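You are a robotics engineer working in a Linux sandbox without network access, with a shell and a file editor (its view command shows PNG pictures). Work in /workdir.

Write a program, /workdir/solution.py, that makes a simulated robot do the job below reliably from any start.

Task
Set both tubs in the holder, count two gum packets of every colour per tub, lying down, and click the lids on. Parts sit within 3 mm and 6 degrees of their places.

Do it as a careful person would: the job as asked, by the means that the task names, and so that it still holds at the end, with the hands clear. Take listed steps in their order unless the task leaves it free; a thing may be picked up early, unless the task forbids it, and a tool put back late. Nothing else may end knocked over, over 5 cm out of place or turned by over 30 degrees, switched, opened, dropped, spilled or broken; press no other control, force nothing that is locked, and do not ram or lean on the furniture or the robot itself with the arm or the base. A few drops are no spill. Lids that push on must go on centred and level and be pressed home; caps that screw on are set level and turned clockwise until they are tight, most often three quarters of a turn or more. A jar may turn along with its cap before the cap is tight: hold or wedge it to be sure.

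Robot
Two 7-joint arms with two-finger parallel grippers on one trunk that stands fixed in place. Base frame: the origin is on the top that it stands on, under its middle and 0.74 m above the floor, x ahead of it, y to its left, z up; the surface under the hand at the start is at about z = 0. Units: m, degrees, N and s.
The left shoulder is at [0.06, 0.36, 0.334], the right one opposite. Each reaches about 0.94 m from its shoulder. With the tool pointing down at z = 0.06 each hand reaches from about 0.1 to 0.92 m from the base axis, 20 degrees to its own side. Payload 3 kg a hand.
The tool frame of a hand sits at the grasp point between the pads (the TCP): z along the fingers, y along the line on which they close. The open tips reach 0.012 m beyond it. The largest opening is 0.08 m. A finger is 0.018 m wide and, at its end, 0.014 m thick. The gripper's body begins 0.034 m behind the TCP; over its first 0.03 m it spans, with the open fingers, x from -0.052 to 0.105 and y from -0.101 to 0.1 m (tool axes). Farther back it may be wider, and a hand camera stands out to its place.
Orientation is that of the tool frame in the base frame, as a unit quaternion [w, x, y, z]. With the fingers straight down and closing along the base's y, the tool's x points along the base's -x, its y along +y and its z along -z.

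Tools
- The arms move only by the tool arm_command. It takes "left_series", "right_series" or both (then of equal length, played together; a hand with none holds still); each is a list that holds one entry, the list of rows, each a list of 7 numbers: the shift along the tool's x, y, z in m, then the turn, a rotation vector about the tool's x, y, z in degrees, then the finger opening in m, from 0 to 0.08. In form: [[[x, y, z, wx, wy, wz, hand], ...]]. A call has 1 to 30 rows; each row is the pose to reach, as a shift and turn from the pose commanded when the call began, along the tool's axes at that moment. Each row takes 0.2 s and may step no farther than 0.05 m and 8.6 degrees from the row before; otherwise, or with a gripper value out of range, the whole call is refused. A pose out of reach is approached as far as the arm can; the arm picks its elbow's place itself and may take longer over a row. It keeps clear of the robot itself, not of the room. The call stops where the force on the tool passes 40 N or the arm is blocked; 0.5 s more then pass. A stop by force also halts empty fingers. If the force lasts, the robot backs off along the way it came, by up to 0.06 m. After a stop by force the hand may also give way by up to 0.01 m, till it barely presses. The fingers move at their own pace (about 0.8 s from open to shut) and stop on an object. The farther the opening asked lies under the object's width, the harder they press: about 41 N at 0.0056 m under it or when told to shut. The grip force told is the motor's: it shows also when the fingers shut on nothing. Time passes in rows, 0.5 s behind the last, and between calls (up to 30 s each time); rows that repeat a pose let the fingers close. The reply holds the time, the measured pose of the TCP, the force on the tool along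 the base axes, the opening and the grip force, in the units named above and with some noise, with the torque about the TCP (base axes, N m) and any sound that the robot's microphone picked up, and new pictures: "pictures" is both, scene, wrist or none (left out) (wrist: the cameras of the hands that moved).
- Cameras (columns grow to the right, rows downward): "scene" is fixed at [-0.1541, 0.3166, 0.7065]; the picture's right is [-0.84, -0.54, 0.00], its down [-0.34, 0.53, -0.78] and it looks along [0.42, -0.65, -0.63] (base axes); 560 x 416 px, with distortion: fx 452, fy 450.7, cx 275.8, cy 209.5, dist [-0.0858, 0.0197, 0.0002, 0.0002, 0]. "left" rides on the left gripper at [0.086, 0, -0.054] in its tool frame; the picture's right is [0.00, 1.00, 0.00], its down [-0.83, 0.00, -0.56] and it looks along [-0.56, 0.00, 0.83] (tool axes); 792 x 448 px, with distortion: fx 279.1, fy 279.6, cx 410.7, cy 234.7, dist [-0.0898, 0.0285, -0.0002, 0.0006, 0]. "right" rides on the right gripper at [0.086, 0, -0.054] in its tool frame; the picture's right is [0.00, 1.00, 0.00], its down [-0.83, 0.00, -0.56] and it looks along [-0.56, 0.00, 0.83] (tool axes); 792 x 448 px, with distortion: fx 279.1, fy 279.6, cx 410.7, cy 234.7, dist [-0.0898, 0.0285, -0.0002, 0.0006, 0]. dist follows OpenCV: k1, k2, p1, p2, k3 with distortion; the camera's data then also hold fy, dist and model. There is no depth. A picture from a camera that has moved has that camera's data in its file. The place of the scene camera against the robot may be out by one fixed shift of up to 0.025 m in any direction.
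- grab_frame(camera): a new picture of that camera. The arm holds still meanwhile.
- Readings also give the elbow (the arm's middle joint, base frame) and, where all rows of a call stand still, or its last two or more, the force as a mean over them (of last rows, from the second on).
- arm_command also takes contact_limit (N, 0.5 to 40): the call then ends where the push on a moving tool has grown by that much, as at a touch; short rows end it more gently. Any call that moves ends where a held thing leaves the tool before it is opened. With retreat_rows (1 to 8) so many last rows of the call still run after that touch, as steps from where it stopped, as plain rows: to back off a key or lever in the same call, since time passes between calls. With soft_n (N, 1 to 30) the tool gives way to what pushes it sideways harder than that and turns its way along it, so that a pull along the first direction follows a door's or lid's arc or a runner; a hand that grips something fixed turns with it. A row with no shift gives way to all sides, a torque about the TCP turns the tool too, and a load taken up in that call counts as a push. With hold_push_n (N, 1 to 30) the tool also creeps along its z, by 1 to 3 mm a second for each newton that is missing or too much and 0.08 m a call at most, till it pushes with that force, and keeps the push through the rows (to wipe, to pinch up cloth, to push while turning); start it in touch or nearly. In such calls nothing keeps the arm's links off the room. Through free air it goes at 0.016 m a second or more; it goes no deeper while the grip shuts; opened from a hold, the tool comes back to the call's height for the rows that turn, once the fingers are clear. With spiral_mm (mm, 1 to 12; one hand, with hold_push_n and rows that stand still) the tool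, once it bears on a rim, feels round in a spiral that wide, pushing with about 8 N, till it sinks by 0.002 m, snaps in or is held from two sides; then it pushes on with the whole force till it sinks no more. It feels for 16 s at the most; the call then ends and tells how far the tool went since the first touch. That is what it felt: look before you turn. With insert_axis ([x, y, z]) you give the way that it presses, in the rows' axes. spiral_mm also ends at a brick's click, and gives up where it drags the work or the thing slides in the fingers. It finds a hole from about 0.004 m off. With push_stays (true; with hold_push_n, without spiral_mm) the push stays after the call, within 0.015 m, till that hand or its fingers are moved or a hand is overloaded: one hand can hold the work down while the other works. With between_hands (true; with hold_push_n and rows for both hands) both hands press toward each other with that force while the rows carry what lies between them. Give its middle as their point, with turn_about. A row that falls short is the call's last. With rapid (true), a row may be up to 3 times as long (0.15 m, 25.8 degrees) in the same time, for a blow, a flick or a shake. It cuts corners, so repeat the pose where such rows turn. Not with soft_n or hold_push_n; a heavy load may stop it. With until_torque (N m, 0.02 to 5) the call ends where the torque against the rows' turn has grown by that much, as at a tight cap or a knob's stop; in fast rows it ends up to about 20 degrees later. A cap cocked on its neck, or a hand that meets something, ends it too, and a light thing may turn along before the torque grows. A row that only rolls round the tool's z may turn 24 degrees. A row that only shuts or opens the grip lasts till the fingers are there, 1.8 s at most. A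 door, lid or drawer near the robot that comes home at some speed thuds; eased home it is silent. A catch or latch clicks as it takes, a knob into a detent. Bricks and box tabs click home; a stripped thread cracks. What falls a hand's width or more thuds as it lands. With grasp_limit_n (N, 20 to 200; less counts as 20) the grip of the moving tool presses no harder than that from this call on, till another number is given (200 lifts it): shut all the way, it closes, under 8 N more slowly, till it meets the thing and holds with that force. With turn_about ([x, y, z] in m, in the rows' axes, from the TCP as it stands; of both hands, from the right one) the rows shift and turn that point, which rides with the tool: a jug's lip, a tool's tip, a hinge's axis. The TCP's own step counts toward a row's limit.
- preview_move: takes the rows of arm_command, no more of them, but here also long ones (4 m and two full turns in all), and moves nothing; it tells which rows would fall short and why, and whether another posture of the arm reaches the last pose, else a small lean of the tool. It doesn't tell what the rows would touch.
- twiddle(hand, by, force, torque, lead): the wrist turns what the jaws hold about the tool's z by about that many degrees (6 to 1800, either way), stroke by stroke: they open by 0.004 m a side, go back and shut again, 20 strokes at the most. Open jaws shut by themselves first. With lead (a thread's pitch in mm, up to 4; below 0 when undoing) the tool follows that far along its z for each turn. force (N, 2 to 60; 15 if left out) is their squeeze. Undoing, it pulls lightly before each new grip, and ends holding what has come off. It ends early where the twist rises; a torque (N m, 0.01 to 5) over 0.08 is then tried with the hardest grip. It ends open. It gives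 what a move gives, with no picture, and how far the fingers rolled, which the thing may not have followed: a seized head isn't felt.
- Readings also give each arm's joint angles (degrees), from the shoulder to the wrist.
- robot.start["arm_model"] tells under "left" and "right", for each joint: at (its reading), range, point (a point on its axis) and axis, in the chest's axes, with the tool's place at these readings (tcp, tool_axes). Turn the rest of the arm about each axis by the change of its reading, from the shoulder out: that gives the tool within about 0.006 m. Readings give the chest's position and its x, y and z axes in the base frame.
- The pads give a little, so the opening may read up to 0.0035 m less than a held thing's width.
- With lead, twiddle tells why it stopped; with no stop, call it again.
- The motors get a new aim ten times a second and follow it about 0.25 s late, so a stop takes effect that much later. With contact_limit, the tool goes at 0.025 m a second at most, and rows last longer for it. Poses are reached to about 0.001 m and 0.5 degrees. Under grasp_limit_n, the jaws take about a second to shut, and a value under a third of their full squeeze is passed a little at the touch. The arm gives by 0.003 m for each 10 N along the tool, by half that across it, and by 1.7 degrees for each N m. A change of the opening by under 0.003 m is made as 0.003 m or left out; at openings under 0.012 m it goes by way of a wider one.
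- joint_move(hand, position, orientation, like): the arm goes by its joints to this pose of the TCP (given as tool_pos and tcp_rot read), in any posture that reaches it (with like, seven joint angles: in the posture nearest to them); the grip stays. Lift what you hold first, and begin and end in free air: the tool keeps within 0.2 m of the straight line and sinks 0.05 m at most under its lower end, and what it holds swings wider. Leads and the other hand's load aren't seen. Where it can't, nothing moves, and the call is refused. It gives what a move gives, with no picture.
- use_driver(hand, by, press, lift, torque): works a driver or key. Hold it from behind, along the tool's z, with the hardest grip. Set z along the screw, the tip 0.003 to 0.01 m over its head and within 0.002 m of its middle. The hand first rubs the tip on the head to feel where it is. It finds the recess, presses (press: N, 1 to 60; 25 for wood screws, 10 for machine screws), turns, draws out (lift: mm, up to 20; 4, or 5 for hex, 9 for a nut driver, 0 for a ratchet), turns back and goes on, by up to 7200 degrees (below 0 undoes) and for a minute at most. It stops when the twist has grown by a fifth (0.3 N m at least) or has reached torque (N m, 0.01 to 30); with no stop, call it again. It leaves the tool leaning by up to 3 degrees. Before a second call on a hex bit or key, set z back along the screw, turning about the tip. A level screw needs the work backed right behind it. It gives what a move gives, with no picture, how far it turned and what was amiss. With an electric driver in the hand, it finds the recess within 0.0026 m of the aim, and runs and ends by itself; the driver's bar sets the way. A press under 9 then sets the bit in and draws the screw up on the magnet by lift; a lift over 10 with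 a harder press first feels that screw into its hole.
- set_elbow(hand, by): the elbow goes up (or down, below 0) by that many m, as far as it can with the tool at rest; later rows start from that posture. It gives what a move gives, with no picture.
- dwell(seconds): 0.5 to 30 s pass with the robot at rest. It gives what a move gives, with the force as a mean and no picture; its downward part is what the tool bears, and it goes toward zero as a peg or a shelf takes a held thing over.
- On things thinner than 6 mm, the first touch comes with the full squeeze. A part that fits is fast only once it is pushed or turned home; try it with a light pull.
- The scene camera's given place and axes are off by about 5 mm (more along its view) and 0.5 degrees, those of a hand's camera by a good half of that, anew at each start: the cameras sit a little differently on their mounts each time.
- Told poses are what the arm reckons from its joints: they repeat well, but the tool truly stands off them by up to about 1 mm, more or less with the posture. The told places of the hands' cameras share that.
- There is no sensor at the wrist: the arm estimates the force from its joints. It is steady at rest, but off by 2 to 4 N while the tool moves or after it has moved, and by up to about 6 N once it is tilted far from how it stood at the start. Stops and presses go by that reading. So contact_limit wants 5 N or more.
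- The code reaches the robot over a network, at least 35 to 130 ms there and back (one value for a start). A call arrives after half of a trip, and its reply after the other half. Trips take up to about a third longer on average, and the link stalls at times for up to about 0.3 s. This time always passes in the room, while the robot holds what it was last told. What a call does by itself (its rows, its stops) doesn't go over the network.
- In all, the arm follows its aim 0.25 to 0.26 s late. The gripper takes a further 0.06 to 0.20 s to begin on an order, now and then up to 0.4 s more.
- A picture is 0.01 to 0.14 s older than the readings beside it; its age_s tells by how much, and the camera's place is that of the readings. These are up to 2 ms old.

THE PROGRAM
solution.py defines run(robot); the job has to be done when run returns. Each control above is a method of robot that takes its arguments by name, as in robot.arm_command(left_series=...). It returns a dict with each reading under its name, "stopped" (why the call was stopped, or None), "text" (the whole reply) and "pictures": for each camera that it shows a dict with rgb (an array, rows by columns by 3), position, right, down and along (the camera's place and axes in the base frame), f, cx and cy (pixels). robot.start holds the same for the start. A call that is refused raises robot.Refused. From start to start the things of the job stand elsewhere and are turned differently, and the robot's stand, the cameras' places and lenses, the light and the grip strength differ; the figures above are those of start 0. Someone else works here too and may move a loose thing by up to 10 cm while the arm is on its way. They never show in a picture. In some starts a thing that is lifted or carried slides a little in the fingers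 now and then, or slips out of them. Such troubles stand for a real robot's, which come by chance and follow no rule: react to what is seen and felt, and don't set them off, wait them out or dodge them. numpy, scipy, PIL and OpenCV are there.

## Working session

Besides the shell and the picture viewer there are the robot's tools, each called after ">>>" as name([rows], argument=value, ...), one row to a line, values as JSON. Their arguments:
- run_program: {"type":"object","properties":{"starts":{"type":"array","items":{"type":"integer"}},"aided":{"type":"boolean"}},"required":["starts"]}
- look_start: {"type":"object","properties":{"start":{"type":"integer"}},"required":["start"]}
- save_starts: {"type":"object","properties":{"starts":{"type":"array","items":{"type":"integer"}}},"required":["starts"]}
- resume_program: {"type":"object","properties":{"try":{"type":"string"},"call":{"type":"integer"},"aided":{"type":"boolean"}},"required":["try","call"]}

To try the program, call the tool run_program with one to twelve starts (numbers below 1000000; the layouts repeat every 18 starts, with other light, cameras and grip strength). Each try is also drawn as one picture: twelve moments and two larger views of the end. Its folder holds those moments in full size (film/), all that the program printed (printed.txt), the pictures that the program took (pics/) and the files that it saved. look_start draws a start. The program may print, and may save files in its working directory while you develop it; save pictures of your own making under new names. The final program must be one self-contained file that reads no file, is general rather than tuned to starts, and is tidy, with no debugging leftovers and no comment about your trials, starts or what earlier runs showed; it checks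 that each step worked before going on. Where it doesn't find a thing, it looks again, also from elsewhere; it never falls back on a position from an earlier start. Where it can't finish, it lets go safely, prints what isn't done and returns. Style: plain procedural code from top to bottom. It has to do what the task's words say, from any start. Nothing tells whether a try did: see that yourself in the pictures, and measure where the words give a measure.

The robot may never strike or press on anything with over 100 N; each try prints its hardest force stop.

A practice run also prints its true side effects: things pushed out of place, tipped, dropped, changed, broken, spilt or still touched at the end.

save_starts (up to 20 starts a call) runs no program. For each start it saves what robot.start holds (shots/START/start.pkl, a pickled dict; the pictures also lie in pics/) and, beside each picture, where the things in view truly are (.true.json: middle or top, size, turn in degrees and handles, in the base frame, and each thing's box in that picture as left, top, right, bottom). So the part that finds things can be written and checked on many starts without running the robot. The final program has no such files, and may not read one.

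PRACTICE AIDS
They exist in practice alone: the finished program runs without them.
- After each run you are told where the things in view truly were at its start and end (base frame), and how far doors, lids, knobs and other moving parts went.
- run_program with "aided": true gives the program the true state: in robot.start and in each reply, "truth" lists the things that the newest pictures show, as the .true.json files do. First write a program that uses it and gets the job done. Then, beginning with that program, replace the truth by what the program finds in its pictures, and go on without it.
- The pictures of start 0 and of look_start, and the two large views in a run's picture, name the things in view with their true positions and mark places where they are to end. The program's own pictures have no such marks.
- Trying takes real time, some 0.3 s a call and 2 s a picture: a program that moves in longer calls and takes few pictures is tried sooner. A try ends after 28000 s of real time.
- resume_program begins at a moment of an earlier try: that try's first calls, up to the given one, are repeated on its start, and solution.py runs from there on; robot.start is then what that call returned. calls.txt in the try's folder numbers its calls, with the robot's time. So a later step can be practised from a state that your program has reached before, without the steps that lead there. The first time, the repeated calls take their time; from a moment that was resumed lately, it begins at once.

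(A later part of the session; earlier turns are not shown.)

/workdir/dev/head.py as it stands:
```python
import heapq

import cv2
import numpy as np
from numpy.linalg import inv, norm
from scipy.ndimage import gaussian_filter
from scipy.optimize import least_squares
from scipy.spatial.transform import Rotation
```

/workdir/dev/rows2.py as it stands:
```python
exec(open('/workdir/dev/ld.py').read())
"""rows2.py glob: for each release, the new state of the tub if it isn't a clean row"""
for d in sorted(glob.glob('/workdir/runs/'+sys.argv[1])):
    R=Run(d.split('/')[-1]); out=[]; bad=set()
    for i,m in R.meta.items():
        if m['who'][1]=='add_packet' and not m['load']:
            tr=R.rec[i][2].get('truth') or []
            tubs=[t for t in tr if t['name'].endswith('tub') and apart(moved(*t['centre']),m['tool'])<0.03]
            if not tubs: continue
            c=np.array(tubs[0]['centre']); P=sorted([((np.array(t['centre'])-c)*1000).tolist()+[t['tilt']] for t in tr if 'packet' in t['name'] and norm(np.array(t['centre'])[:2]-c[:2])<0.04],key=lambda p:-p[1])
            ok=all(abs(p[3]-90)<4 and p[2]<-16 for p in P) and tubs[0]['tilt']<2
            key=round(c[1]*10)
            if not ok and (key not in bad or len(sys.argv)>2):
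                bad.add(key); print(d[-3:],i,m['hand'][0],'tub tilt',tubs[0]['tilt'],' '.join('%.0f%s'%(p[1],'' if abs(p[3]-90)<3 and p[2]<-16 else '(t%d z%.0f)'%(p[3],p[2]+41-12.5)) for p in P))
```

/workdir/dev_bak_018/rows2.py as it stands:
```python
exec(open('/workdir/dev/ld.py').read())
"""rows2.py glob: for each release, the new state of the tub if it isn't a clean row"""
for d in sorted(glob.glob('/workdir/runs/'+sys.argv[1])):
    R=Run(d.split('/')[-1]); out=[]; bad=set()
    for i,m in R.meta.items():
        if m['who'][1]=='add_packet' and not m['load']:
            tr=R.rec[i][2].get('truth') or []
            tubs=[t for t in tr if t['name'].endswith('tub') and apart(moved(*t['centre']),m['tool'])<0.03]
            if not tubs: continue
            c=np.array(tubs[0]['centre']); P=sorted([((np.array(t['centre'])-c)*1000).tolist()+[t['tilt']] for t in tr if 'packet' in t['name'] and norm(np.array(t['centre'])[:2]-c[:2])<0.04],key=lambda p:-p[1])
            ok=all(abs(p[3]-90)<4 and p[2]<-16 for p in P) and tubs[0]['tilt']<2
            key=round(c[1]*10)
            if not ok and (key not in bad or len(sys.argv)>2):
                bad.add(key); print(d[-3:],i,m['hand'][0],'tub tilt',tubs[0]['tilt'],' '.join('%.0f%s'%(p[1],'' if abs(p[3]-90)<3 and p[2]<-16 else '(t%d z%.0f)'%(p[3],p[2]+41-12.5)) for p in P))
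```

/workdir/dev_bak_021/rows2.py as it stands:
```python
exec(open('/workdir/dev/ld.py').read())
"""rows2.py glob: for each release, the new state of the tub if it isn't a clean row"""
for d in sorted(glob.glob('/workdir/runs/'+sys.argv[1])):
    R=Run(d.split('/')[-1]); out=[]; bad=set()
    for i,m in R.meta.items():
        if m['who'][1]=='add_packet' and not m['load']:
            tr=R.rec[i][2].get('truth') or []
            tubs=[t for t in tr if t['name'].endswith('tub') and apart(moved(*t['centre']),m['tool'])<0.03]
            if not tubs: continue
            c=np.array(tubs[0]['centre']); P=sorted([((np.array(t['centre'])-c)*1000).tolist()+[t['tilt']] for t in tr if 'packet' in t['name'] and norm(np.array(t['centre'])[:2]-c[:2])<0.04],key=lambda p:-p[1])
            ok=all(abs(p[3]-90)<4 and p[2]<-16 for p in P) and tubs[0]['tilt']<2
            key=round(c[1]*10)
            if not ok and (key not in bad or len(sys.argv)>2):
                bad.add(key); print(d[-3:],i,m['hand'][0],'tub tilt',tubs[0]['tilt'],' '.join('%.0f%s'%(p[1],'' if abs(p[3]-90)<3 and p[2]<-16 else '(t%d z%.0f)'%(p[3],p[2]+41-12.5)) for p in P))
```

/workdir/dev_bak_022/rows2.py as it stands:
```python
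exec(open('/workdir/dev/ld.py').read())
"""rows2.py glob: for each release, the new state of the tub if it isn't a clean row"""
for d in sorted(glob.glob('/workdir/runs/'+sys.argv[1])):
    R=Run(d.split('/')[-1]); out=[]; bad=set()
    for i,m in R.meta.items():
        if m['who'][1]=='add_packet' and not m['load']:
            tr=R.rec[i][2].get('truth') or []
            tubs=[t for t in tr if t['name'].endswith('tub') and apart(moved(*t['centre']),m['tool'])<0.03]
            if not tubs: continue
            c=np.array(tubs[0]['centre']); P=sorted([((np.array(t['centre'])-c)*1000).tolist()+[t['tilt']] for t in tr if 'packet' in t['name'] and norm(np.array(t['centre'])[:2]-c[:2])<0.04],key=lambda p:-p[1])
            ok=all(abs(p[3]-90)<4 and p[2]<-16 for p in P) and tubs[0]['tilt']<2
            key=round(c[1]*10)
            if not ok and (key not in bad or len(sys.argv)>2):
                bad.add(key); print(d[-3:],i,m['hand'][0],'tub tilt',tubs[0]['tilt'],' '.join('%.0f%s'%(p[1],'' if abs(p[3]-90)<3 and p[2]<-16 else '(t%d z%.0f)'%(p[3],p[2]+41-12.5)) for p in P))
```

>>> run_program(starts=[198,200,203,204,205,206,207,210,211,213,214,215], aided=true)

```text
start 198: the program ran to its end; ended at 1184 s after 616 calls; force stops 0; side effects: none; picture: runs/023_start198/film.png
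truly, at the start (base frame, m): clear gum tub middle [0.068, -0.132, 0.033], turned -137.0 degrees; thick gum packet middle [0.167, -0.552, 0.019], turned 23.0 degrees; thick gum packet middle [0.185, -0.594, 0.019], turned 23.0 degrees; thick gum packet middle [0.313, -0.121, 0.019], turned -1.0 degrees; thick gum packet middle [0.392, -0.03, 0.019], turned -1.0 degrees; thick gum packet middle [0.391, -0.076, 0.019], turned -1.0 degrees; thick gum packet middle [0.391, -0.122, 0.019], turned -1.0 degrees; thick gum packet middle [0.315, 0.017, 0.019], turned -1.0 degrees; thick gum packet middle [0.314, -0.029, 0.019], turned -1.0 degrees; clear gum tub middle [0.418, -0.436, 0.033], turned 5.0 degrees; thick gum packet middle [0.222, -0.679, 0.019], turned 23.0 degrees; thick gum packet middle [0.294, -0.648, 0.019], turned 23.0 degrees; thick gum packet middle [0.239, -0.521, 0.019], turned 23.0 degrees; thick gum packet middle [0.257, -0.563, 0.019], turned 23.0 degrees; thick gum packet middle [0.204, -0.637, 0.019], turned 23.0 degrees; thick gum packet middle [0.275, -0.606, 0.019], turned 23.0 degrees
truly, at the end (base frame, m): clear gum tub middle [0.321, -0.279, 0.041], turned 90.0 degrees; clear gum tub middle [0.321, -0.382, 0.041], turned -90.0 degrees; thick gum packet middle [0.322, -0.36, 0.023], turned 0.0 degrees; thick gum packet middle [0.323, -0.352, 0.023], turned 0.0 degrees; thick gum packet middle [0.323, -0.414, 0.023], turned -180.0 degrees; red tub lid middle [0.321, -0.382, 0.076], turned 90.0 degrees; red tub lid middle [0.321, -0.279, 0.076], turned -90.0 degrees; wooden lollipop rack middle [0.29, 0.755, 0.016], turned -90.0 degrees; wooden gum rack middle [0.239, -0.613, 0.007], turned -64.0 degrees
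Both tubs are filled and closed.
calls 616 pics 120 real 1261s cpu 141s setbacks 2 ['80 a tub is not where it was', '573 the lid is not in the left hand']

start 200: the program ran to its end; ended at 916 s after 547 calls; force stops 0; side effects: none; picture: runs/023_start200/film.png
truly, at the start (base frame, m): clear gum tub middle [0.524, 0.272, 0.033], turned 173.0 degrees; thick gum packet middle [0.33, -0.244, 0.019], turned -36.0 degrees; thick gum packet middle [0.303, -0.282, 0.019], turned -36.0 degrees; thick gum packet middle [0.239, 0.216, 0.019], turned -11.0 degrees; thick gum packet middle [0.334, 0.291, 0.019], turned -11.0 degrees; thick gum packet middle [0.325, 0.245, 0.019], turned -11.0 degrees; thick gum packet middle [0.316, 0.2, 0.019], turned -11.0 degrees; thick gum packet middle [0.266, 0.351, 0.019], turned -11.0 degrees; thick gum packet middle [0.257, 0.306, 0.019], turned -11.0 degrees; clear gum tub middle [0.428, -0.064, 0.033], turned 151.0 degrees; thick gum packet middle [0.314, -0.402, 0.019], turned -36.0 degrees; thick gum packet middle [0.394, -0.29, 0.019], turned -36.0 degrees; thick gum packet middle [0.367, -0.327, 0.019], turned -36.0 degrees; thick gum packet middle [0.277, -0.319, 0.019], turned -36.0 degrees; thick gum packet middle [0.34, -0.365, 0.019], turned -36.0 degrees; thick gum packet middle [0.248, 0.261, 0.019], turned -11.0 degrees
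truly, at the end (base frame, m): clear gum tub middle [0.32, 0.023, 0.041], turned 90.0 degrees; thick gum packet middle [0.32, 0.054, 0.023], turned 180.0 degrees; thick gum packet middle [0.319, 0.046, 0.023], turned -180.0 degrees; thick gum packet middle [0.32, -0.073, 0.023], turned -180.0 degrees; thick gum packet middle [0.321, -0.105, 0.023], turned 0.0 degrees; thick gum packet middle [0.321, -0.113, 0.023], turned -180.0 degrees; clear gum tub middle [0.321, -0.081, 0.041], turned -90.0 degrees; thick gum packet middle [0.319, -0.065, 0.023], turned 0.0 degrees; thick gum packet middle [0.321, -0.083, 0.023], turned -180.0 degrees; thick gum packet middle [0.322, -0.097, 0.023], turned 0.0 degrees; red tub lid middle [0.32, 0.023, 0.076], turned 90.0 degrees; red tub lid middle [0.321, -0.081, 0.076], turned -90.0 degrees
Both tubs are filled and closed.
calls 547 pics 102 real 946s cpu 35s setbacks 0 []

start 203: the program ran to its end; ended at 1045 s after 597 calls; force stops 0; side effects: none; picture: runs/023_start203/film.png
truly, at the start (base frame, m): clear gum tub middle [0.362, 0.022, 0.033], turned -7.0 degrees; thick gum packet middle [0.208, -0.215, 0.019], turned -10.0 degrees; thick gum packet middle [0.2, -0.261, 0.019], turned -10.0 degrees; thick gum packet middle [0.254, 0.156, 0.019], turned 1.0 degrees; thick gum packet middle [0.331, 0.249, 0.019], turned 1.0 degrees; thick gum packet middle [0.331, 0.203, 0.019], turned 1.0 degrees; thick gum packet middle [0.332, 0.157, 0.019], turned 1.0 degrees; thick gum packet middle [0.252, 0.294, 0.019], turned 1.0 degrees; thick gum packet middle [0.253, 0.248, 0.019], turned 1.0 degrees; clear gum tub middle [0.473, -0.271, 0.033], turned -84.0 degrees; thick gum packet middle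 [0.184, -0.351, 0.019], turned -10.0 degrees; thick gum packet middle [0.261, -0.365, 0.019], turned -10.0 degrees; thick gum packet middle [0.285, -0.229, 0.019], turned -10.0 degrees; thick gum packet middle [0.277, -0.274, 0.019], turned -10.0 degrees; thick gum packet middle [0.192, -0.306, 0.019], turned -10.0 degrees; thick gum packet middle [0.269, -0.319, 0.019], turned -10.0 degrees
truly, at the end (base frame, m): clear gum tub middle [0.271, 0.022, 0.041], turned 90.0 degrees; thick gum packet middle [0.272, -0.071, 0.023], turned 179.0 degrees; thick gum packet middle [0.269, 0.054, 0.023], turned 0.0 degrees; thick gum packet middle [0.269, 0.027, 0.023], turned 180.0 degrees; thick gum packet middle [0.269, -0.056, 0.032], turned -1.0 degrees; thick gum packet middle [0.27, -0.08, 0.032], turned 0.0 degrees; thick gum packet middle [0.271, -0.106, 0.029], turned -180.0 degrees; thick gum packet middle [0.271, -0.002, 0.023], turned 0.0 degrees; thick gum packet middle [0.268, -0.056, 0.024], turned -180.0 degrees; clear gum tub middle [0.27, -0.081, 0.041], turned -90.0 degrees; thick gum packet middle [0.272, 0.045, 0.023], turned 180.0 degrees; thick gum packet middle [0.269, -0.056, 0.016], turned -1.0 degrees; thick gum packet middle [0.271, 0.037, 0.023], turned -179.0 degrees; thick gum packet middle [0.27, -0.09, 0.021], turned 0.0 degrees; thick gum packet middle [0.272, 0.016, 0.023], turned -180.0 degrees; thick gum packet middle [0.272, 0.006, 0.023], turned 180.0 degrees
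Both tubs are filled and closed.
calls 597 pics 105 real 1121s cpu 40s setbacks 0 []

start 204: the program ran to its end; ended at 1067 s after 578 calls; force stops 0; side effects: none; picture: runs/023_start204/film.png
truly, at the start (base frame, m): clear gum tub middle [0.441, -0.207, 0.033], turned -133.0 degrees; thick gum packet middle [0.189, -0.611, 0.019], turned 37.0 degrees; thick gum packet middle [0.143, -0.211, 0.019], turned -25.0 degrees; thick gum packet middle [0.252, -0.161, 0.019], turned -25.0 degrees; thick gum packet middle [0.233, -0.202, 0.019], turned -25.0 degrees; thick gum packet middle [0.213, -0.244, 0.019], turned -25.0 degrees; thick gum packet middle [0.201, -0.086, 0.019], turned -25.0 degrees; thick gum packet middle [0.182, -0.127, 0.019], turned -25.0 degrees; clear gum tub middle [0.417, -0.377, 0.033], turned -3.0 degrees; thick gum packet middle [0.244, -0.685, 0.019], turned 37.0 degrees; thick gum packet middle [0.307, -0.638, 0.019], turned 37.0 degrees; thick gum packet middle [0.224, -0.528, 0.019], turned 37.0 degrees; thick gum packet middle [0.252, -0.565, 0.019], turned 37.0 degrees; thick gum packet middle [0.217, -0.648, 0.019], turned 37.0 degrees; thick gum packet middle [0.279, -0.602, 0.019], turned 37.0 degrees; thick gum packet middle [0.162, -0.169, 0.019], turned -25.0 degrees
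truly, at the end (base frame, m): clear gum tub middle [0.321, -0.277, 0.041], turned 90.0 degrees; thick gum packet middle [0.322, -0.254, 0.023], turned -180.0 degrees; thick gum packet middle [0.321, -0.246, 0.023], turned -180.0 degrees; thick gum packet middle [0.32, -0.271, 0.023], turned 1.0 degrees; thick gum packet middle [0.32, -0.367, 0.023], turned 0.0 degrees; thick gum packet middle [0.321, -0.398, 0.023], turned 0.0 degrees; thick gum packet middle [0.32, -0.387, 0.023], turned 0.0 degrees; thick gum packet middle [0.321, -0.406, 0.023], turned -180.0 degrees; thick gum packet middle [0.321, -0.309, 0.023], turned 0.0 degrees; clear gum tub middle [0.321, -0.382, 0.041], turned -90.0 degrees; thick gum packet middle [0.322, -0.358, 0.023], turned 0.0 degrees; thick gum packet middle [0.322, -0.35, 0.023], turned 0.0 degrees; thick gum packet middle [0.321, -0.263, 0.023], turned 0.0 degrees; thick gum packet middle [0.323, -0.377, 0.023], turned 1.0 degrees; thick gum packet middle [0.32, -0.281, 0.023], turned -179.0 degrees; thick gum packet middle [0.319, -0.292, 0.023], turned 0.0 degrees
Both tubs are filled and closed.
calls 578 pics 112 real 1092s cpu 67s setbacks 1 ['65 a tub has been moved']

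start 205: the program ran to its end; ended at 848 s after 488 calls; force stops 1, the hardest at 40 N; side effects: none; picture: runs/023_start205/film.png
truly, at the start (base frame, m): clear gum tub middle [0.408, -0.415, 0.033], turned 99.0 degrees; thick gum packet middle [0.231, -0.575, 0.019], turned -26.0 degrees; thick gum packet middle [0.211, -0.616, 0.019], turned -26.0 degrees; thick gum packet middle [0.263, -0.259, 0.019], turned 24.0 degrees; thick gum packet middle [0.298, -0.143, 0.019], turned 24.0 degrees; thick gum packet middle [0.316, -0.185, 0.019], turned 24.0 degrees; thick gum packet middle [0.335, -0.227, 0.019], turned 24.0 degrees; thick gum packet middle [0.208, -0.132, 0.019], turned 24.0 degrees; thick gum packet middle [0.226, -0.174, 0.019], turned 24.0 degrees; clear gum tub middle [0.45, -0.664, 0.033], turned -17.0 degrees; thick gum packet middle [0.171, -0.699, 0.019], turned -26.0 degrees; thick gum packet middle [0.241, -0.733, 0.019], turned -26.0 degrees; thick gum packet middle [0.302, -0.609, 0.019], turned -26.0 degrees; thick gum packet middle [0.281, -0.65, 0.019], turned -26.0 degrees; thick gum packet middle [0.191, -0.657, 0.019], turned -26.0 degrees; thick gum packet middle [0.261, -0.692, 0.019], turned -26.0 degrees
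truly, at the end (base frame, m): clear gum tub middle [0.321, -0.378, 0.041], turned 90.0 degrees; thick gum packet middle [0.322, -0.457, 0.023], turned 0.0 degrees; thick gum packet middle [0.321, -0.449, 0.023], turned 0.0 degrees; thick gum packet middle [0.32, -0.512, 0.023], turned 0.0 degrees; thick gum packet middle [0.324, -0.402, 0.023], turned 0.0 degrees; clear gum tub middle [0.321, -0.481, 0.041], turned -90.0 degrees; thick gum packet middle [0.321, -0.475, 0.023], turned 0.0 degrees; thick gum packet middle [0.321, -0.465, 0.023], turned 0.0 degrees; thick gum packet middle [0.322, -0.485, 0.023], turned 0.0 degrees; thick gum packet middle [0.321, -0.496, 0.023], turned 0.0 degrees; thick gum packet middle [0.321, -0.504, 0.023], turned 0.0 degrees; thick gum packet middle [0.324, -0.41, 0.023], turned -180.0 degrees; red tub lid middle [0.321, -0.378, 0.076], turned 90.0 degrees; red tub lid middle [0.321, -0.481, 0.076], turned -90.0 degrees; wooden gum rack middle [0.239, -0.647, 0.007], turned -117.0 degrees; wooden lollipop rack middle [0.29, 0.655, 0.016], turned -90.0 degrees
Both tubs are filled and closed.
calls 488 pics 97 real 878s cpu 38s setbacks 0 []

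start 206: the program ran to its end; ended at 970 s after 523 calls; force stops 0; side effects: none; picture: runs/023_start206/film.png
truly, at the start (base frame, m): clear gum tub middle [0.45, -0.51, 0.033], turned -120.0 degrees; thick gum packet middle [0.132, -0.622, 0.019], turned 36.0 degrees; thick gum packet middle [0.159, -0.659, 0.019], turned 36.0 degrees; thick gum packet middle [0.194, -0.269, 0.019], turned 21.0 degrees; thick gum packet middle [0.233, -0.155, 0.019], turned 21.0 degrees; thick gum packet middle [0.25, -0.198, 0.019], turned 21.0 degrees; thick gum packet middle [0.266, -0.241, 0.019], turned 21.0 degrees; thick gum packet middle [0.16, -0.183, 0.019], turned 21.0 degrees; clear gum tub middle [0.41, -0.668, 0.033], turned -77.0 degrees; thick gum packet middle [0.213, -0.733, 0.019], turned 36.0 degrees; thick gum packet middle [0.276, -0.687, 0.019], turned 36.0 degrees; thick gum packet middle [0.195, -0.576, 0.019], turned 36.0 degrees; thick gum packet middle [0.222, -0.613, 0.019], turned 36.0 degrees; thick gum packet middle [0.186, -0.696, 0.019], turned 36.0 degrees; thick gum packet middle [0.249, -0.65, 0.019], turned 36.0 degrees; thick gum packet middle [0.177, -0.226, 0.019], turned 21.0 degrees
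truly, at the end (base frame, m): clear gum tub middle [0.32, -0.377, 0.041], turned 90.0 degrees; thick gum packet middle [0.319, -0.459, 0.023], turned 180.0 degrees; thick gum packet middle [0.32, -0.371, 0.023], turned 180.0 degrees; thick gum packet middle [0.32, -0.361, 0.023], turned -180.0 degrees; thick gum packet middle [0.322, -0.514, 0.023], turned 0.0 degrees; thick gum packet middle [0.322, -0.506, 0.023], turned -1.0 degrees; clear gum tub middle [0.321, -0.482, 0.041], turned -90.0 degrees; thick gum packet middle [0.319, -0.345, 0.023], turned 0.0 degrees; thick gum packet middle [0.321, -0.353, 0.023], turned 0.0 degrees; thick gum packet middle [0.323, -0.477, 0.023], turned -179.0 degrees; thick gum packet middle [0.322, -0.468, 0.023], turned 180.0 degrees; thick gum packet middle [0.32, -0.489, 0.023], turned 0.0 degrees; thick gum packet middle [0.322, -0.497, 0.023], turned 0.0 degrees; thick gum packet middle [0.321, -0.409, 0.023], turned -180.0 degrees; red tub lid middle [0.32, -0.377, 0.076], turned -90.0 degrees; red tub lid middle [0.321, -0.482, 0.076], turned 90.0 degrees
Both tubs are filled and closed.
calls 523 pics 103 real 1020s cpu 56s setbacks 0 []

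start 207: the program ran to its end; ended at 983 s after 540 calls; force stops 0; side effects: none; picture: runs/023_start207/film.png
truly, at the start (base frame, m): clear gum tub middle [0.466, -0.131, 0.033], turned 139.0 degrees; thick gum packet middle [0.291, -0.319, 0.019], turned 0.0 degrees; thick gum packet middle [0.291, -0.365, 0.019], turned 0.0 degrees; thick gum packet middle [0.224, 0.108, 0.019], turned -9.0 degrees; thick gum packet middle [0.315, 0.187, 0.019], turned -9.0 degrees; thick gum packet middle [0.308, 0.141, 0.019], turned -9.0 degrees; thick gum packet middle [0.301, 0.096, 0.019], turned -9.0 degrees; thick gum packet middle [0.245, 0.244, 0.019], turned -9.0 degrees; thick gum packet middle [0.238, 0.198, 0.019], turned -9.0 degrees; clear gum tub middle [0.188, -0.539, 0.033], turned 164.0 degrees; thick gum packet middle [0.291, -0.457, 0.019], turned 0.0 degrees; thick gum packet middle [0.369, -0.457, 0.019], turned 0.0 degrees; thick gum packet middle [0.369, -0.319, 0.019], turned 0.0 degrees; thick gum packet middle [0.369, -0.365, 0.019], turned 0.0 degrees; thick gum packet middle [0.291, -0.411, 0.019], turned 0.0 degrees; thick gum packet middle [0.369, -0.411, 0.019], turned 0.0 degrees
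truly, at the end (base frame, m): clear gum tub middle [0.321, -0.077, 0.041], turned 90.0 degrees; thick gum packet middle [0.319, -0.151, 0.023], turned -1.0 degrees; thick gum packet middle [0.321, -0.083, 0.023], turned -180.0 degrees; thick gum packet middle [0.321, -0.206, 0.023], turned 180.0 degrees; clear gum tub middle [0.319, -0.183, 0.041], turned -90.0 degrees; thick gum packet middle [0.319, -0.16, 0.023], turned -1.0 degrees; thick gum packet middle [0.319, -0.188, 0.023], turned 0.0 degrees; thick gum packet middle [0.319, -0.198, 0.023], turned 0.0 degrees; thick gum packet middle [0.318, -0.214, 0.023], turned 0.0 degrees; red tub lid middle [0.321, -0.077, 0.076], turned -90.0 degrees; red tub lid middle [0.319, -0.183, 0.076], turned -90.0 degrees; wooden lollipop rack middle [0.29, 0.955, 0.016], turned -90.0 degrees; black tree stand middle [0.325, 0.71, 0.077], turned -90.0 degrees
Both tubs are filled and closed.
calls 540 pics 113 real 1046s cpu 67s setbacks 1 ['79 a tub is not where it was']

start 210: the program ran to its end; ended at 1013 s after 658 calls; force stops 0; side effects: none; picture: runs/023_start210/film.png
truly, at the start (base frame, m): clear gum tub middle [0.45, -0.022, 0.033], turned -76.0 degrees; thick gum packet middle [0.189, -0.291, 0.019], turned -1.0 degrees; thick gum packet middle [0.189, -0.337, 0.019], turned -1.0 degrees; thick gum packet middle [0.235, 0.061, 0.019], turned 27.0 degrees; thick gum packet middle [0.262, 0.178, 0.019], turned 27.0 degrees; thick gum packet middle [0.283, 0.137, 0.019], turned 27.0 degrees; thick gum packet middle [0.304, 0.096, 0.019], turned 27.0 degrees; clear gum tub middle [0.469, -0.159, 0.033], turned 72.0 degrees; thick gum packet middle [0.187, -0.429, 0.019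], turned -1.0 degrees; thick gum packet middle [0.265, -0.431, 0.019], turned -1.0 degrees; thick gum packet middle [0.267, -0.293, 0.019], turned -1.0 degrees; thick gum packet middle [0.267, -0.339, 0.019], turned -1.0 degrees; thick gum packet middle [0.188, -0.383, 0.019], turned -1.0 degrees; thick gum packet middle [0.266, -0.385, 0.019], turned -1.0 degrees; thick gum packet middle [0.24, 0.219, 0.019], turned 27.0 degrees; red tub lid middle [0.435, 0.272, 0.008], turned 142.0 degrees
truly, at the end (base frame, m): clear gum tub middle [0.32, -0.028, 0.041], turned -90.0 degrees; thick gum packet middle [0.319, -0.003, 0.016], turned 0.0 degrees; thick gum packet middle [0.319, -0.142, 0.044], turned 0.0 degrees; thick gum packet middle [0.323, -0.116, 0.031], turned 180.0 degrees; clear gum tub middle [0.321, -0.131, 0.041], turned 90.0 degrees; thick gum packet middle [0.322, -0.142, 0.023], turned 180.0 degrees; thick gum packet middle [0.317, 0.002, 0.031], turned 178.0 degrees; thick gum packet middle [0.318, -0.134, 0.043], turned -180.0 degrees; thick gum packet middle [0.323, -0.132, 0.023], turned 179.0 degrees; red tub lid middle [0.32, -0.028, 0.076], turned 90.0 degrees; red tub lid middle [0.321, -0.131, 0.076], turned -90.0 degrees
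Both tubs are filled and closed.
calls 658 pics 102 real 1105s cpu 36s setbacks 0 []

start 211: the program ran to its end; ended at 1094 s after 579 calls; force stops 0; side effects: none; picture: runs/023_start211/film.png
truly, at the start (base frame, m): clear gum tub middle [0.397, -0.191, 0.033], turned 92.0 degrees; thick gum packet middle [0.205, -0.413, 0.019], turned -20.0 degrees; thick gum packet middle [0.189, -0.456, 0.019], turned -20.0 degrees; thick gum packet middle [0.275, -0.022, 0.019], turned 37.0 degrees; thick gum packet middle [0.281, 0.099, 0.019], turned 37.0 degrees; thick gum packet middle [0.309, 0.062, 0.019], turned 37.0 degrees; thick gum packet middle [0.337, 0.026, 0.019], turned 37.0 degrees; thick gum packet middle [0.192, 0.088, 0.019], turned 37.0 degrees; thick gum packet middle [0.22, 0.051, 0.019], turned 37.0 degrees; clear gum tub middle [0.155, -0.193, 0.033], turned -91.0 degrees; thick gum packet middle [0.158, -0.543, 0.019], turned -20.0 degrees; thick gum packet middle [0.232, -0.569, 0.019], turned -20.0 degrees; thick gum packet middle [0.278, -0.439, 0.019], turned -20.0 degrees; thick gum packet middle [0.263, -0.483, 0.019], turned -20.0 degrees; thick gum packet middle [0.174, -0.499, 0.019], turned -20.0 degrees; thick gum packet middle [0.247, -0.526, 0.019], turned -20.0 degrees
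truly, at the end (base frame, m): clear gum tub middle [0.321, -0.177, 0.041], turned -90.0 degrees; thick gum packet middle [0.322, -0.153, 0.023], turned 0.0 degrees; thick gum packet middle [0.321, -0.259, 0.023], turned 0.0 degrees; thick gum packet middle [0.321, -0.161, 0.023], turned -180.0 degrees; clear gum tub middle [0.321, -0.283, 0.041], turned 90.0 degrees; thick gum packet middle [0.32, -0.251, 0.023], turned 0.0 degrees; thick gum packet middle [0.319, -0.145, 0.023], turned 0.0 degrees; thick gum packet middle [0.319, -0.267, 0.023], turned 0.0 degrees; red tub lid middle [0.321, -0.283, 0.076], turned -90.0 degrees; red tub lid middle [0.321, -0.177, 0.076], turned -90.0 degrees
Both tubs are filled and closed.
calls 579 pics 115 real 1190s cpu 138s setbacks 2 ['328 the right hand was held up', '334 the right hand was held up']

start 213: the program ran to its end; ended at 1044 s after 566 calls; force stops 0; side effects: none; picture: runs/023_start213/film.png
truly, at the start (base frame, m): clear gum tub middle [0.363, -0.13, 0.033], turned 8.0 degrees; thick gum packet middle [0.264, -0.286, 0.019], turned -32.0 degrees; thick gum packet middle [0.239, -0.325, 0.019], turned -32.0 degrees; thick gum packet middle [0.154, 0.117, 0.019], turned 13.0 degrees; thick gum packet middle [0.209, 0.224, 0.019], turned 13.0 degrees; thick gum packet middle [0.22, 0.179, 0.019], turned 13.0 degrees; thick gum packet middle [0.23, 0.134, 0.019], turned 13.0 degrees; thick gum packet middle [0.123, 0.251, 0.019], turned 13.0 degrees; thick gum packet middle [0.133, 0.206, 0.019], turned 13.0 degrees; clear gum tub middle [0.13, -0.123, 0.033], turned 1.0 degrees; thick gum packet middle [0.191, -0.404, 0.019], turned -32.0 degrees; thick gum packet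 middle [0.258, -0.444, 0.019], turned -32.0 degrees; thick gum packet middle [0.33, -0.327, 0.019], turned -32.0 degrees; thick gum packet middle [0.306, -0.366, 0.019], turned -32.0 degrees; thick gum packet middle [0.215, -0.364, 0.019], turned -32.0 degrees; thick gum packet middle [0.282, -0.405, 0.019], turned -32.0 degrees
truly, at the end (base frame, m): clear gum tub middle [0.27, -0.028, 0.041], turned 90.0 degrees; thick gum packet middle [0.271, 0.004, 0.023], turned 0.0 degrees; thick gum packet middle [0.272, -0.004, 0.023], turned 0.0 degrees; thick gum packet middle [0.273, -0.124, 0.023], turned -180.0 degrees; thick gum packet middle [0.271, -0.154, 0.023], turned 180.0 degrees; thick gum packet middle [0.272, -0.162, 0.023], turned 0.0 degrees; clear gum tub middle [0.271, -0.132, 0.041], turned 90.0 degrees; thick gum packet middle [0.272, -0.146, 0.023], turned 0.0 degrees; thick gum packet middle [0.27, -0.136, 0.023], turned 0.0 degrees; red tub lid middle [0.27, -0.028, 0.076], turned -90.0 degrees; red tub lid middle [0.271, -0.132, 0.076], turned 90.0 degrees; black tree stand middle [0.275, 0.76, 0.077], turned -90.0 degrees; lollipop middle [0.24, 0.622, 0.053], turned -16.0 degrees; lollipop middle [0.241, 0.568, 0.053], turned 21.0 degrees
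Both tubs are filled and closed.
calls 566 pics 111 real 1077s cpu 57s setbacks 0 []

start 214: the program ran to its end; ended at 1162 s after 605 calls; force stops 0; side effects: none; picture: runs/023_start214/film.png
truly, at the start (base frame, m): clear gum tub middle [0.335, 0.05, 0.033], turned -150.0 degrees; thick gum packet middle [0.202, -0.238, 0.019], turned 8.0 degrees; thick gum packet middle [0.208, -0.284, 0.019], turned 8.0 degrees; thick gum packet middle [0.103, 0.114, 0.019], turned -3.0 degrees; thick gum packet middle [0.185, 0.202, 0.019], turned -3.0 degrees; thick gum packet middle [0.183, 0.156, 0.019], turned -3.0 degrees; thick gum packet middle [0.181, 0.11, 0.019], turned -3.0 degrees; thick gum packet middle [0.11, 0.252, 0.019], turned -3.0 degrees; thick gum packet middle [0.108, 0.206, 0.019], turned -3.0 degrees; clear gum tub middle [0.347, -0.133, 0.033], turned -131.0 degrees; thick gum packet middle [0.22, -0.375, 0.019], turned 8.0 degrees; thick gum packet middle [0.297, -0.365, 0.019], turned 8.0 degrees; thick gum packet middle [0.279, -0.228, 0.019], turned 8.0 degrees; thick gum packet middle [0.285, -0.274, 0.019], turned 8.0 degrees; thick gum packet middle [0.214, -0.329, 0.019], turned 8.0 degrees; thick gum packet middle [0.291, -0.319, 0.019], turned 8.0 degrees
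truly, at the end (base frame, m): clear gum tub middle [0.221, -0.133, 0.041], turned -90.0 degrees; thick gum packet middle [0.219, -0.109, 0.023], turned 0.0 degrees; clear gum tub middle [0.219, -0.029, 0.041], turned -90.0 degrees; thick gum packet middle [0.22, -0.101, 0.023], turned 0.0 degrees; red tub lid middle [0.221, -0.133, 0.076], turned -90.0 degrees; red tub lid middle [0.219, -0.029, 0.076], turned 90.0 degrees
Both tubs are filled and closed.
calls 605 pics 119 real 1241s cpu 88s setbacks 1 ['533 the lid does not go on']

start 215: the program ran to its end; ended at 1011 s after 601 calls; force stops 0; side effects: none; picture: runs/023_start215/film.png
truly, at the start (base frame, m): clear gum tub middle [0.22, 0.063, 0.033], turned -141.0 degrees; thick gum packet middle [0.271, -0.216, 0.019], turned 8.0 degrees; thick gum packet middle [0.277, -0.262, 0.019], turned 8.0 degrees; thick gum packet middle [0.251, 0.214, 0.019], turned -11.0 degrees; thick gum packet middle [0.346, 0.289, 0.019], turned -11.0 degrees; thick gum packet middle [0.337, 0.244, 0.019], turned -11.0 degrees; thick gum packet middle [0.328, 0.199, 0.019], turned -11.0 degrees; thick gum packet middle [0.278, 0.35, 0.019], turned -11.0 degrees; thick gum packet middle [0.269, 0.305, 0.019], turned -11.0 degrees; clear gum tub middle [0.42, 0.092, 0.033], turned -95.0 degrees; thick gum packet middle [0.29, -0.353, 0.019], turned 8.0 degrees; thick gum packet middle [0.367, -0.343, 0.019], turned 8.0 degrees; thick gum packet middle [0.349, -0.206, 0.019], turned 8.0 degrees; thick gum packet middle [0.355, -0.251, 0.019], turned 8.0 degrees; thick gum packet middle [0.284, -0.307, 0.019], turned 8.0 degrees; thick gum packet middle [0.361, -0.297, 0.019], turned 8.0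 degrees
truly, at the end (base frame, m): clear gum tub middle [0.32, 0.022, 0.041], turned -90.0 degrees; thick gum packet middle [0.318, 0.048, 0.016], turned 0.0 degrees; thick gum packet middle [0.321, -0.075, 0.023], turned 0.0 degrees; thick gum packet middle [0.321, -0.086, 0.023], turned 179.0 degrees; thick gum packet middle [0.318, -0.096, 0.023], turned -1.0 degrees; clear gum tub middle [0.321, -0.082, 0.041], turned -90.0 degrees; thick gum packet middle [0.32, -0.113, 0.023], turned 0.0 degrees; thick gum packet middle [0.321, -0.104, 0.023], turned 180.0 degrees; red tub lid middle [0.32, 0.022, 0.076], turned -90.0 degrees; red tub lid middle [0.321, -0.082, 0.076], turned -90.0 degrees
Both tubs are filled and closed.
calls 601 pics 106 real 1033s cpu 39s setbacks 0 []
```

```bash
cd /workdir; python3 dev/rows2.py '023*'; grep -n "STOP" runs/023_start205/log.txt | grep -v "changed by as" | cut -c1-330; dev/lg 023_start211 324 336 200; dev/lg 023_start214 518 536 220
```

```text
203 104 l tub tilt 0 24(t0 z4)
210 104 l tub tilt 0 15(t0 z4)
210 357 l tub tilt 0 16(t0 z4)
215 286 l tub tilt 0 20(t0 z4)
322:223 t418 shut<take arm_c l [0.2625, -0.2619, 0.0355] F [-0.7, 1.4, 2.5] op 0.007 [63, 42, 9, 106, -14, 27, 105]  STOP stopped in row 1 (left hand): the force on the tool passed its limit at 40 N (the readings are from after the  {'stops so far': '1, the hardest at 40 N'}
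324 t662 hop<travel joint r [0.2315, -0.5319, 0.14] F [-1.2, 0.0, -1.4] op 0.0606 [-11, -29, -40, 174, -33, 48, -179] like-off 1  
325 t663 snap<come_down r [0.2315, -0.5319, 0.1399] F [-1.5, -0.1, -1.4] op 0.0284 [-11, -29, -40, 174, -33, 48, -179]   
     refit rack True [0.66, 0.2, 0.09] (0.2587 -0.5666 0.0000 y70.7) moved 2.1  0.2s
     refit green True [0.77] (0.2299 -0.5309 0.0085 y160.6) moved 1.1 err[-1.1 0.1 0.0 mm -1.4 deg tilt 90] 0.0s
326 t664 come_down<take r [0.2293, -0.5317, 0.0689] F [-0.5, 1.0, 1.7] op 0.0284 [6, -7, -57, 174, -31, 26, -181]   
327 t666 snap<come_down r [0.2296, -0.5315, 0.069] F [-0.7, 1.3, 1.7] op 0.0284 [6, -7, -57, 174, -31, 26, -181]   
     refit green True [0.52] (0.2300 -0.5306 0.0085 y159.2) moved 0.4 err[-1.0 0.4 0.0 mm -2.8 deg tilt 90] 0.0s
328 t667 take<fetch r [0.2301, -0.5299, 0.0555] F [-1.2, 0.6, 0.1] op 0.0284 [37, -2, -85, 174, -22, 20, -185]   {'right hand out of reach, approached as f': "row 4 (row 4: the arm would meet the robo
!!!!! Setback: the right hand was held up
329 t669 rise<keep_trying r [0.2299, -0.5301, 0.1498] F [0.6, -0.2, -0.8] op 0.0284 [2, -41, -56, 172, -46, 59, -168]   
===== add_packet
== come_down ('green', '(0.2300 -0.5306 0.0085 y159.2)', ('right', (0.028, 0, -14, 0, 0.0, 0.0), 0.8), (11.9), 'None')
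330 t671 hop<travel joint r [0.2581, -0.5588, 0.14] F [-1.8, 0.9, -0.2] op 0.0284 [-1, -23, -49, 167, -32, 47, -178] like-off 0  
331 t672 snap<come_down r [0.2579, -0.5588, 0.14] F [-1.6, 0.9, 0.0] op 0.0284 [-1, -23, -49, 167, -32, 47, -178]   
     refit rack True [0.61, 0.61, 0.34, 0.6] (0.2594 -0.5664 0.0000 y70.4) moved 0.8  0.2s
     refit green True [0.54] (0.2307 -0.5307 0.0085 y160.3) moved 0.5 err[-0.3 0.3 0.0 mm -1.7 deg tilt 90] 0.0s
332 t673 come_down<take r [0.2313, -0.5314, 0.0688] F [1.6, 0.4, 1.4] op 0.0284 [5, -6, -55, 174, -30, 25, -181]   
333 t674 snap<come_down r [0.2313, -0.5315, 0.0688] F [1.1, 1.1, 1.3] op 0.0284 [5, -6, -55, 174, -30, 25, -181]   
     refit green True [0.56] (0.2307 -0.5309 0.0085 y159.8) moved 0.1 err[-0.3 0.1 0.0 mm -2.2 deg tilt 90] 0.0s
334 t676 take<fetch r [0.2303, -0.5298, 0.0551] F [0.5, 0.3, 2.0] op 0.0284 [40, -2, -88, 174, -24, 20, -185]   {'right hand out of reach, approached as f': "row 3 (row 3: the arm would meet the robot
!!!!! Setback: the right hand was held up
335 t677 rise<keep_trying r [0.2304, -0.5307, 0.1506] F [-0.6, 1.1, -0.7] op 0.0284 [2, -41, -56, 172, -45, 59, -170]   
===== add_packet
== come_down ('green', '(0.2307 -0.5309 0.0085 y159.8)', ('right', (0.028, 180, 14, -6, 0.0, 0.0), 0), (12.0), 'None')
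336 t683 hop<travel joint r [0.2304, -0.5309, 0.1404] F [0.0, 1.1, 1.0] op 0.0284 [-18, -27, -33, 173, -21, 47, -9] like-off 1  
518 t936 take<fetch r [0.2905, 0.2053, 0.0315] F [-1.0, 0.7, -0.3] op 0.0571 [42, 42, 24, 110, -11, 34, -98]   
519 t937 rise<take r [0.2906, 0.2049, 0.1397] F [-0.5, -0.4, -1.2] op 0.0571 [38, 30, 30, 112, -6, 44, -100]   
520 t940 hop<travel joint r [0.2203, -0.1321, 0.1347] F [0.1, -1.1, 0.1] op 0.0571 [72, -19, -18, 172, -20, 37, -198] like-off 1  
521 t942 snap<measure_hold r [0.2205, -0.132, 0.1347] F [0.1, -1.2, 0.0] op 0.0571 [72, -19, -18, 172, -20, 37, -198]   
     hold 
     lid hold [ 6.4379 -0.      0.     -0.     -2.4937  0.    ] [0.79] 
522 t943 put_lid<close_tub r [0.221, -0.1384, 0.1052] F [-0.3, -0.7, -0.2] op 0.0571 [71, -11, -18, 171, -21, 31, -197]   
523 t945 put_lid<close_tub r [0.2211, -0.1381, 0.0923] F [0.9, -0.9, 1.5] op 0.0571 [72, -8, -18, 171, -21, 28, -196]  STOP r9 touch 
524 t961 feel_round<put_lid r [0.2172, -0.1382, 0.0913] F [1.6, 0.3, 2.1] op 0.0572 [71, -7, -16, 171, -22, 29, -194]  STOP r3 it sank and bears again, or is held from two sides; the commanded pose is now t {'the right t
525 t962 put_lid<close_tub r [0.217, -0.1385, 0.1049] F [-0.1, -0.5, -0.3] op 0.0572 [71, -11, -16, 171, -22, 33, -195]   
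526 t963 put_lid<close_tub r [0.2206, -0.135, 0.1047] F [-1.0, 0.2, 0.2] op 0.0572 [71, -11, -17, 171, -20, 31, -197]   
527 t966 put_lid<close_tub r [0.2207, -0.135, 0.0915] F [0.1, -0.2, 0.9] op 0.0572 [71, -7, -17, 170, -20, 28, -197]  STOP r10 touch 
528 t983 feel_round<put_lid r [0.2179, -0.1336, 0.0905] F [1.3, -3.5, 6.1] op 0.0572 [70, -6, -16, 170, -20, 29, -196]   {'the right tool went since the first touc': '[-0.0026, 0.0009, -0.0005]'}
529 t984 put_lid<close_tub r [0.2179, -0.1342, 0.1032] F [0.8, 0.4, -1.5] op 0.0572 [70, -10, -15, 170, -19, 32, -196]   
530 t985 put_lid<close_tub r [0.221, -0.141, 0.1032] F [1.4, -0.3, -0.6] op 0.0572 [69, -11, -16, 171, -20, 31, -198]   
531 t987 put_lid<close_tub r [0.221, -0.1412, 0.0914] F [0.4, -1.2, 2.4] op 0.0572 [69, -8, -16, 171, -20, 28, -198]  STOP r9 touch 
532 t1004 feel_round<put_lid r [0.2226, -0.1395, 0.0912] F [-0.1, 0.1, 4.6] op 0.0572 [69, -7, -16, 170, -18, 29, -200]  STOP r3 it sank and bears again, or is held from two sides; the commanded pose is now t {'the right
533 t1005 put_lid<close_tub r [0.2226, -0.1401, 0.1041] F [-0.6, -1.2, -0.5] op 0.0572 [69, -11, -16, 171, -18, 32, -200]   
!!!!! Setback: the lid does not go on
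534 t1006 rise<keep_trying r [0.2222, -0.1401, 0.1492] F [0.5, -1.1, -0.8] op 0.0572 [69, -22, -15, 170, -17, 44, -201]   
===== set_down right
535 t1009 hop<travel joint r [0.3505, -0.1, 0.1405] F [0.2, -0.3, -0.6] op 0.0572 [12, -2, 29, 153, 13, 37, -150] like-off 2  
536 t1010 set_down<unload r [0.3499, -0.0997, 0.0596] F [-0.3, -1.2, -0.6] op 0.0572 [13, 14, 25, 152, 1, 23, -142]   
```

```bash
cd /workdir; ls; ls dev; wc -l dev/head.py dev/geo.py dev/kin1.py dev/see.py dev/plan.py dev/job.py dev/debug.py; cat dev/build.sh; cat dev/ed.py; cat dev/lg
```

```text
dev
dev_bak_014
dev_bak_016
dev_bak_018
dev_bak_021
dev_bak_022
pics
runs
shots
solution.py
start0
v
build.sh
debug.py
drop.py
drop2.py
ed.py
exp1.py
exp2.py
exp3.py
exp4.py
exp5.py
exp6.py
exp7.py
exp_base.py
geo.py
head.py
job.py
kin.py
kin1.py
lay.py
ld.py
lg
mkq.py
mont.py
plan.py
probe1.py
rows.py
rows2.py
sb.py
see.py
see0.py
t1.py
t10.py
t11.py
t12.py
t13.py
t14.py
t15.py
t16.py
t17.py
t18.py
t19.py
t2.py
t20.py
t21.py
t22.py
t23.py
t24.py
t25.py
t26.py
t27.py
t28.py
t29.py
t3.py
t30.py
t31.py
t32.py
t33.py
t34.py
t35.py
t36.py
t37.py
t4.py
t5.py
t6.py
t7.py
t8.py
t9.py
t_col.py
t_col2.py
t_dims.py
t_dims2.py
t_dims3.py
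t_kin.py
t_pad.py
t_pad2.py
tubtrace.py
u.py
    8 dev/head.py
  184 dev/geo.py
   50 dev/kin1.py
  355 dev/see.py
  479 dev/plan.py
  703 dev/job.py
   94 dev/debug.py
 1873 total
#!/bin/bash
cd /workdir; cat dev/head.py dev/geo.py dev/kin1.py dev/see.py dev/plan.py dev/job.py > solution.py
[ "$1" = final ] || cat dev/debug.py >> solution.py
python3 -c "import ast;ast.parse(open('solution.py').read())" && wc solution.py
def sub(f,a,b):
    s=open(f).read(); assert s.count(a)==1,(f,a,s.count(a)); open(f,'w').write(s.replace(a,b))
def cut(f,a,b,new):
    s=open(f).read(); i=s.index(a); j=s.index(b,i) if b else len(s); open(f,'w').write(s[:i]+new+s[j:])
P='dev/plan.py'; J='dev/job.py'; G='dev/geo.py'; S='dev/see.py'; D='dev/debug.py'
#!/bin/bash
# lg run from to : log lines between call numbers
awk -v a=$2 -v b=$3 '/^[0-9]+ /{n=$1} n>=a && n<=b' /workdir/runs/$1/log.txt | sed -E "s/np.float64//g; s/stopped in row ([0-9]+) \((left|right) hand\): /r\1 /; s/ arm_c / /; s/the force on the tool changed by as much as was asked.{0,40}/touch /" | cut -c1-${4:-210}
```

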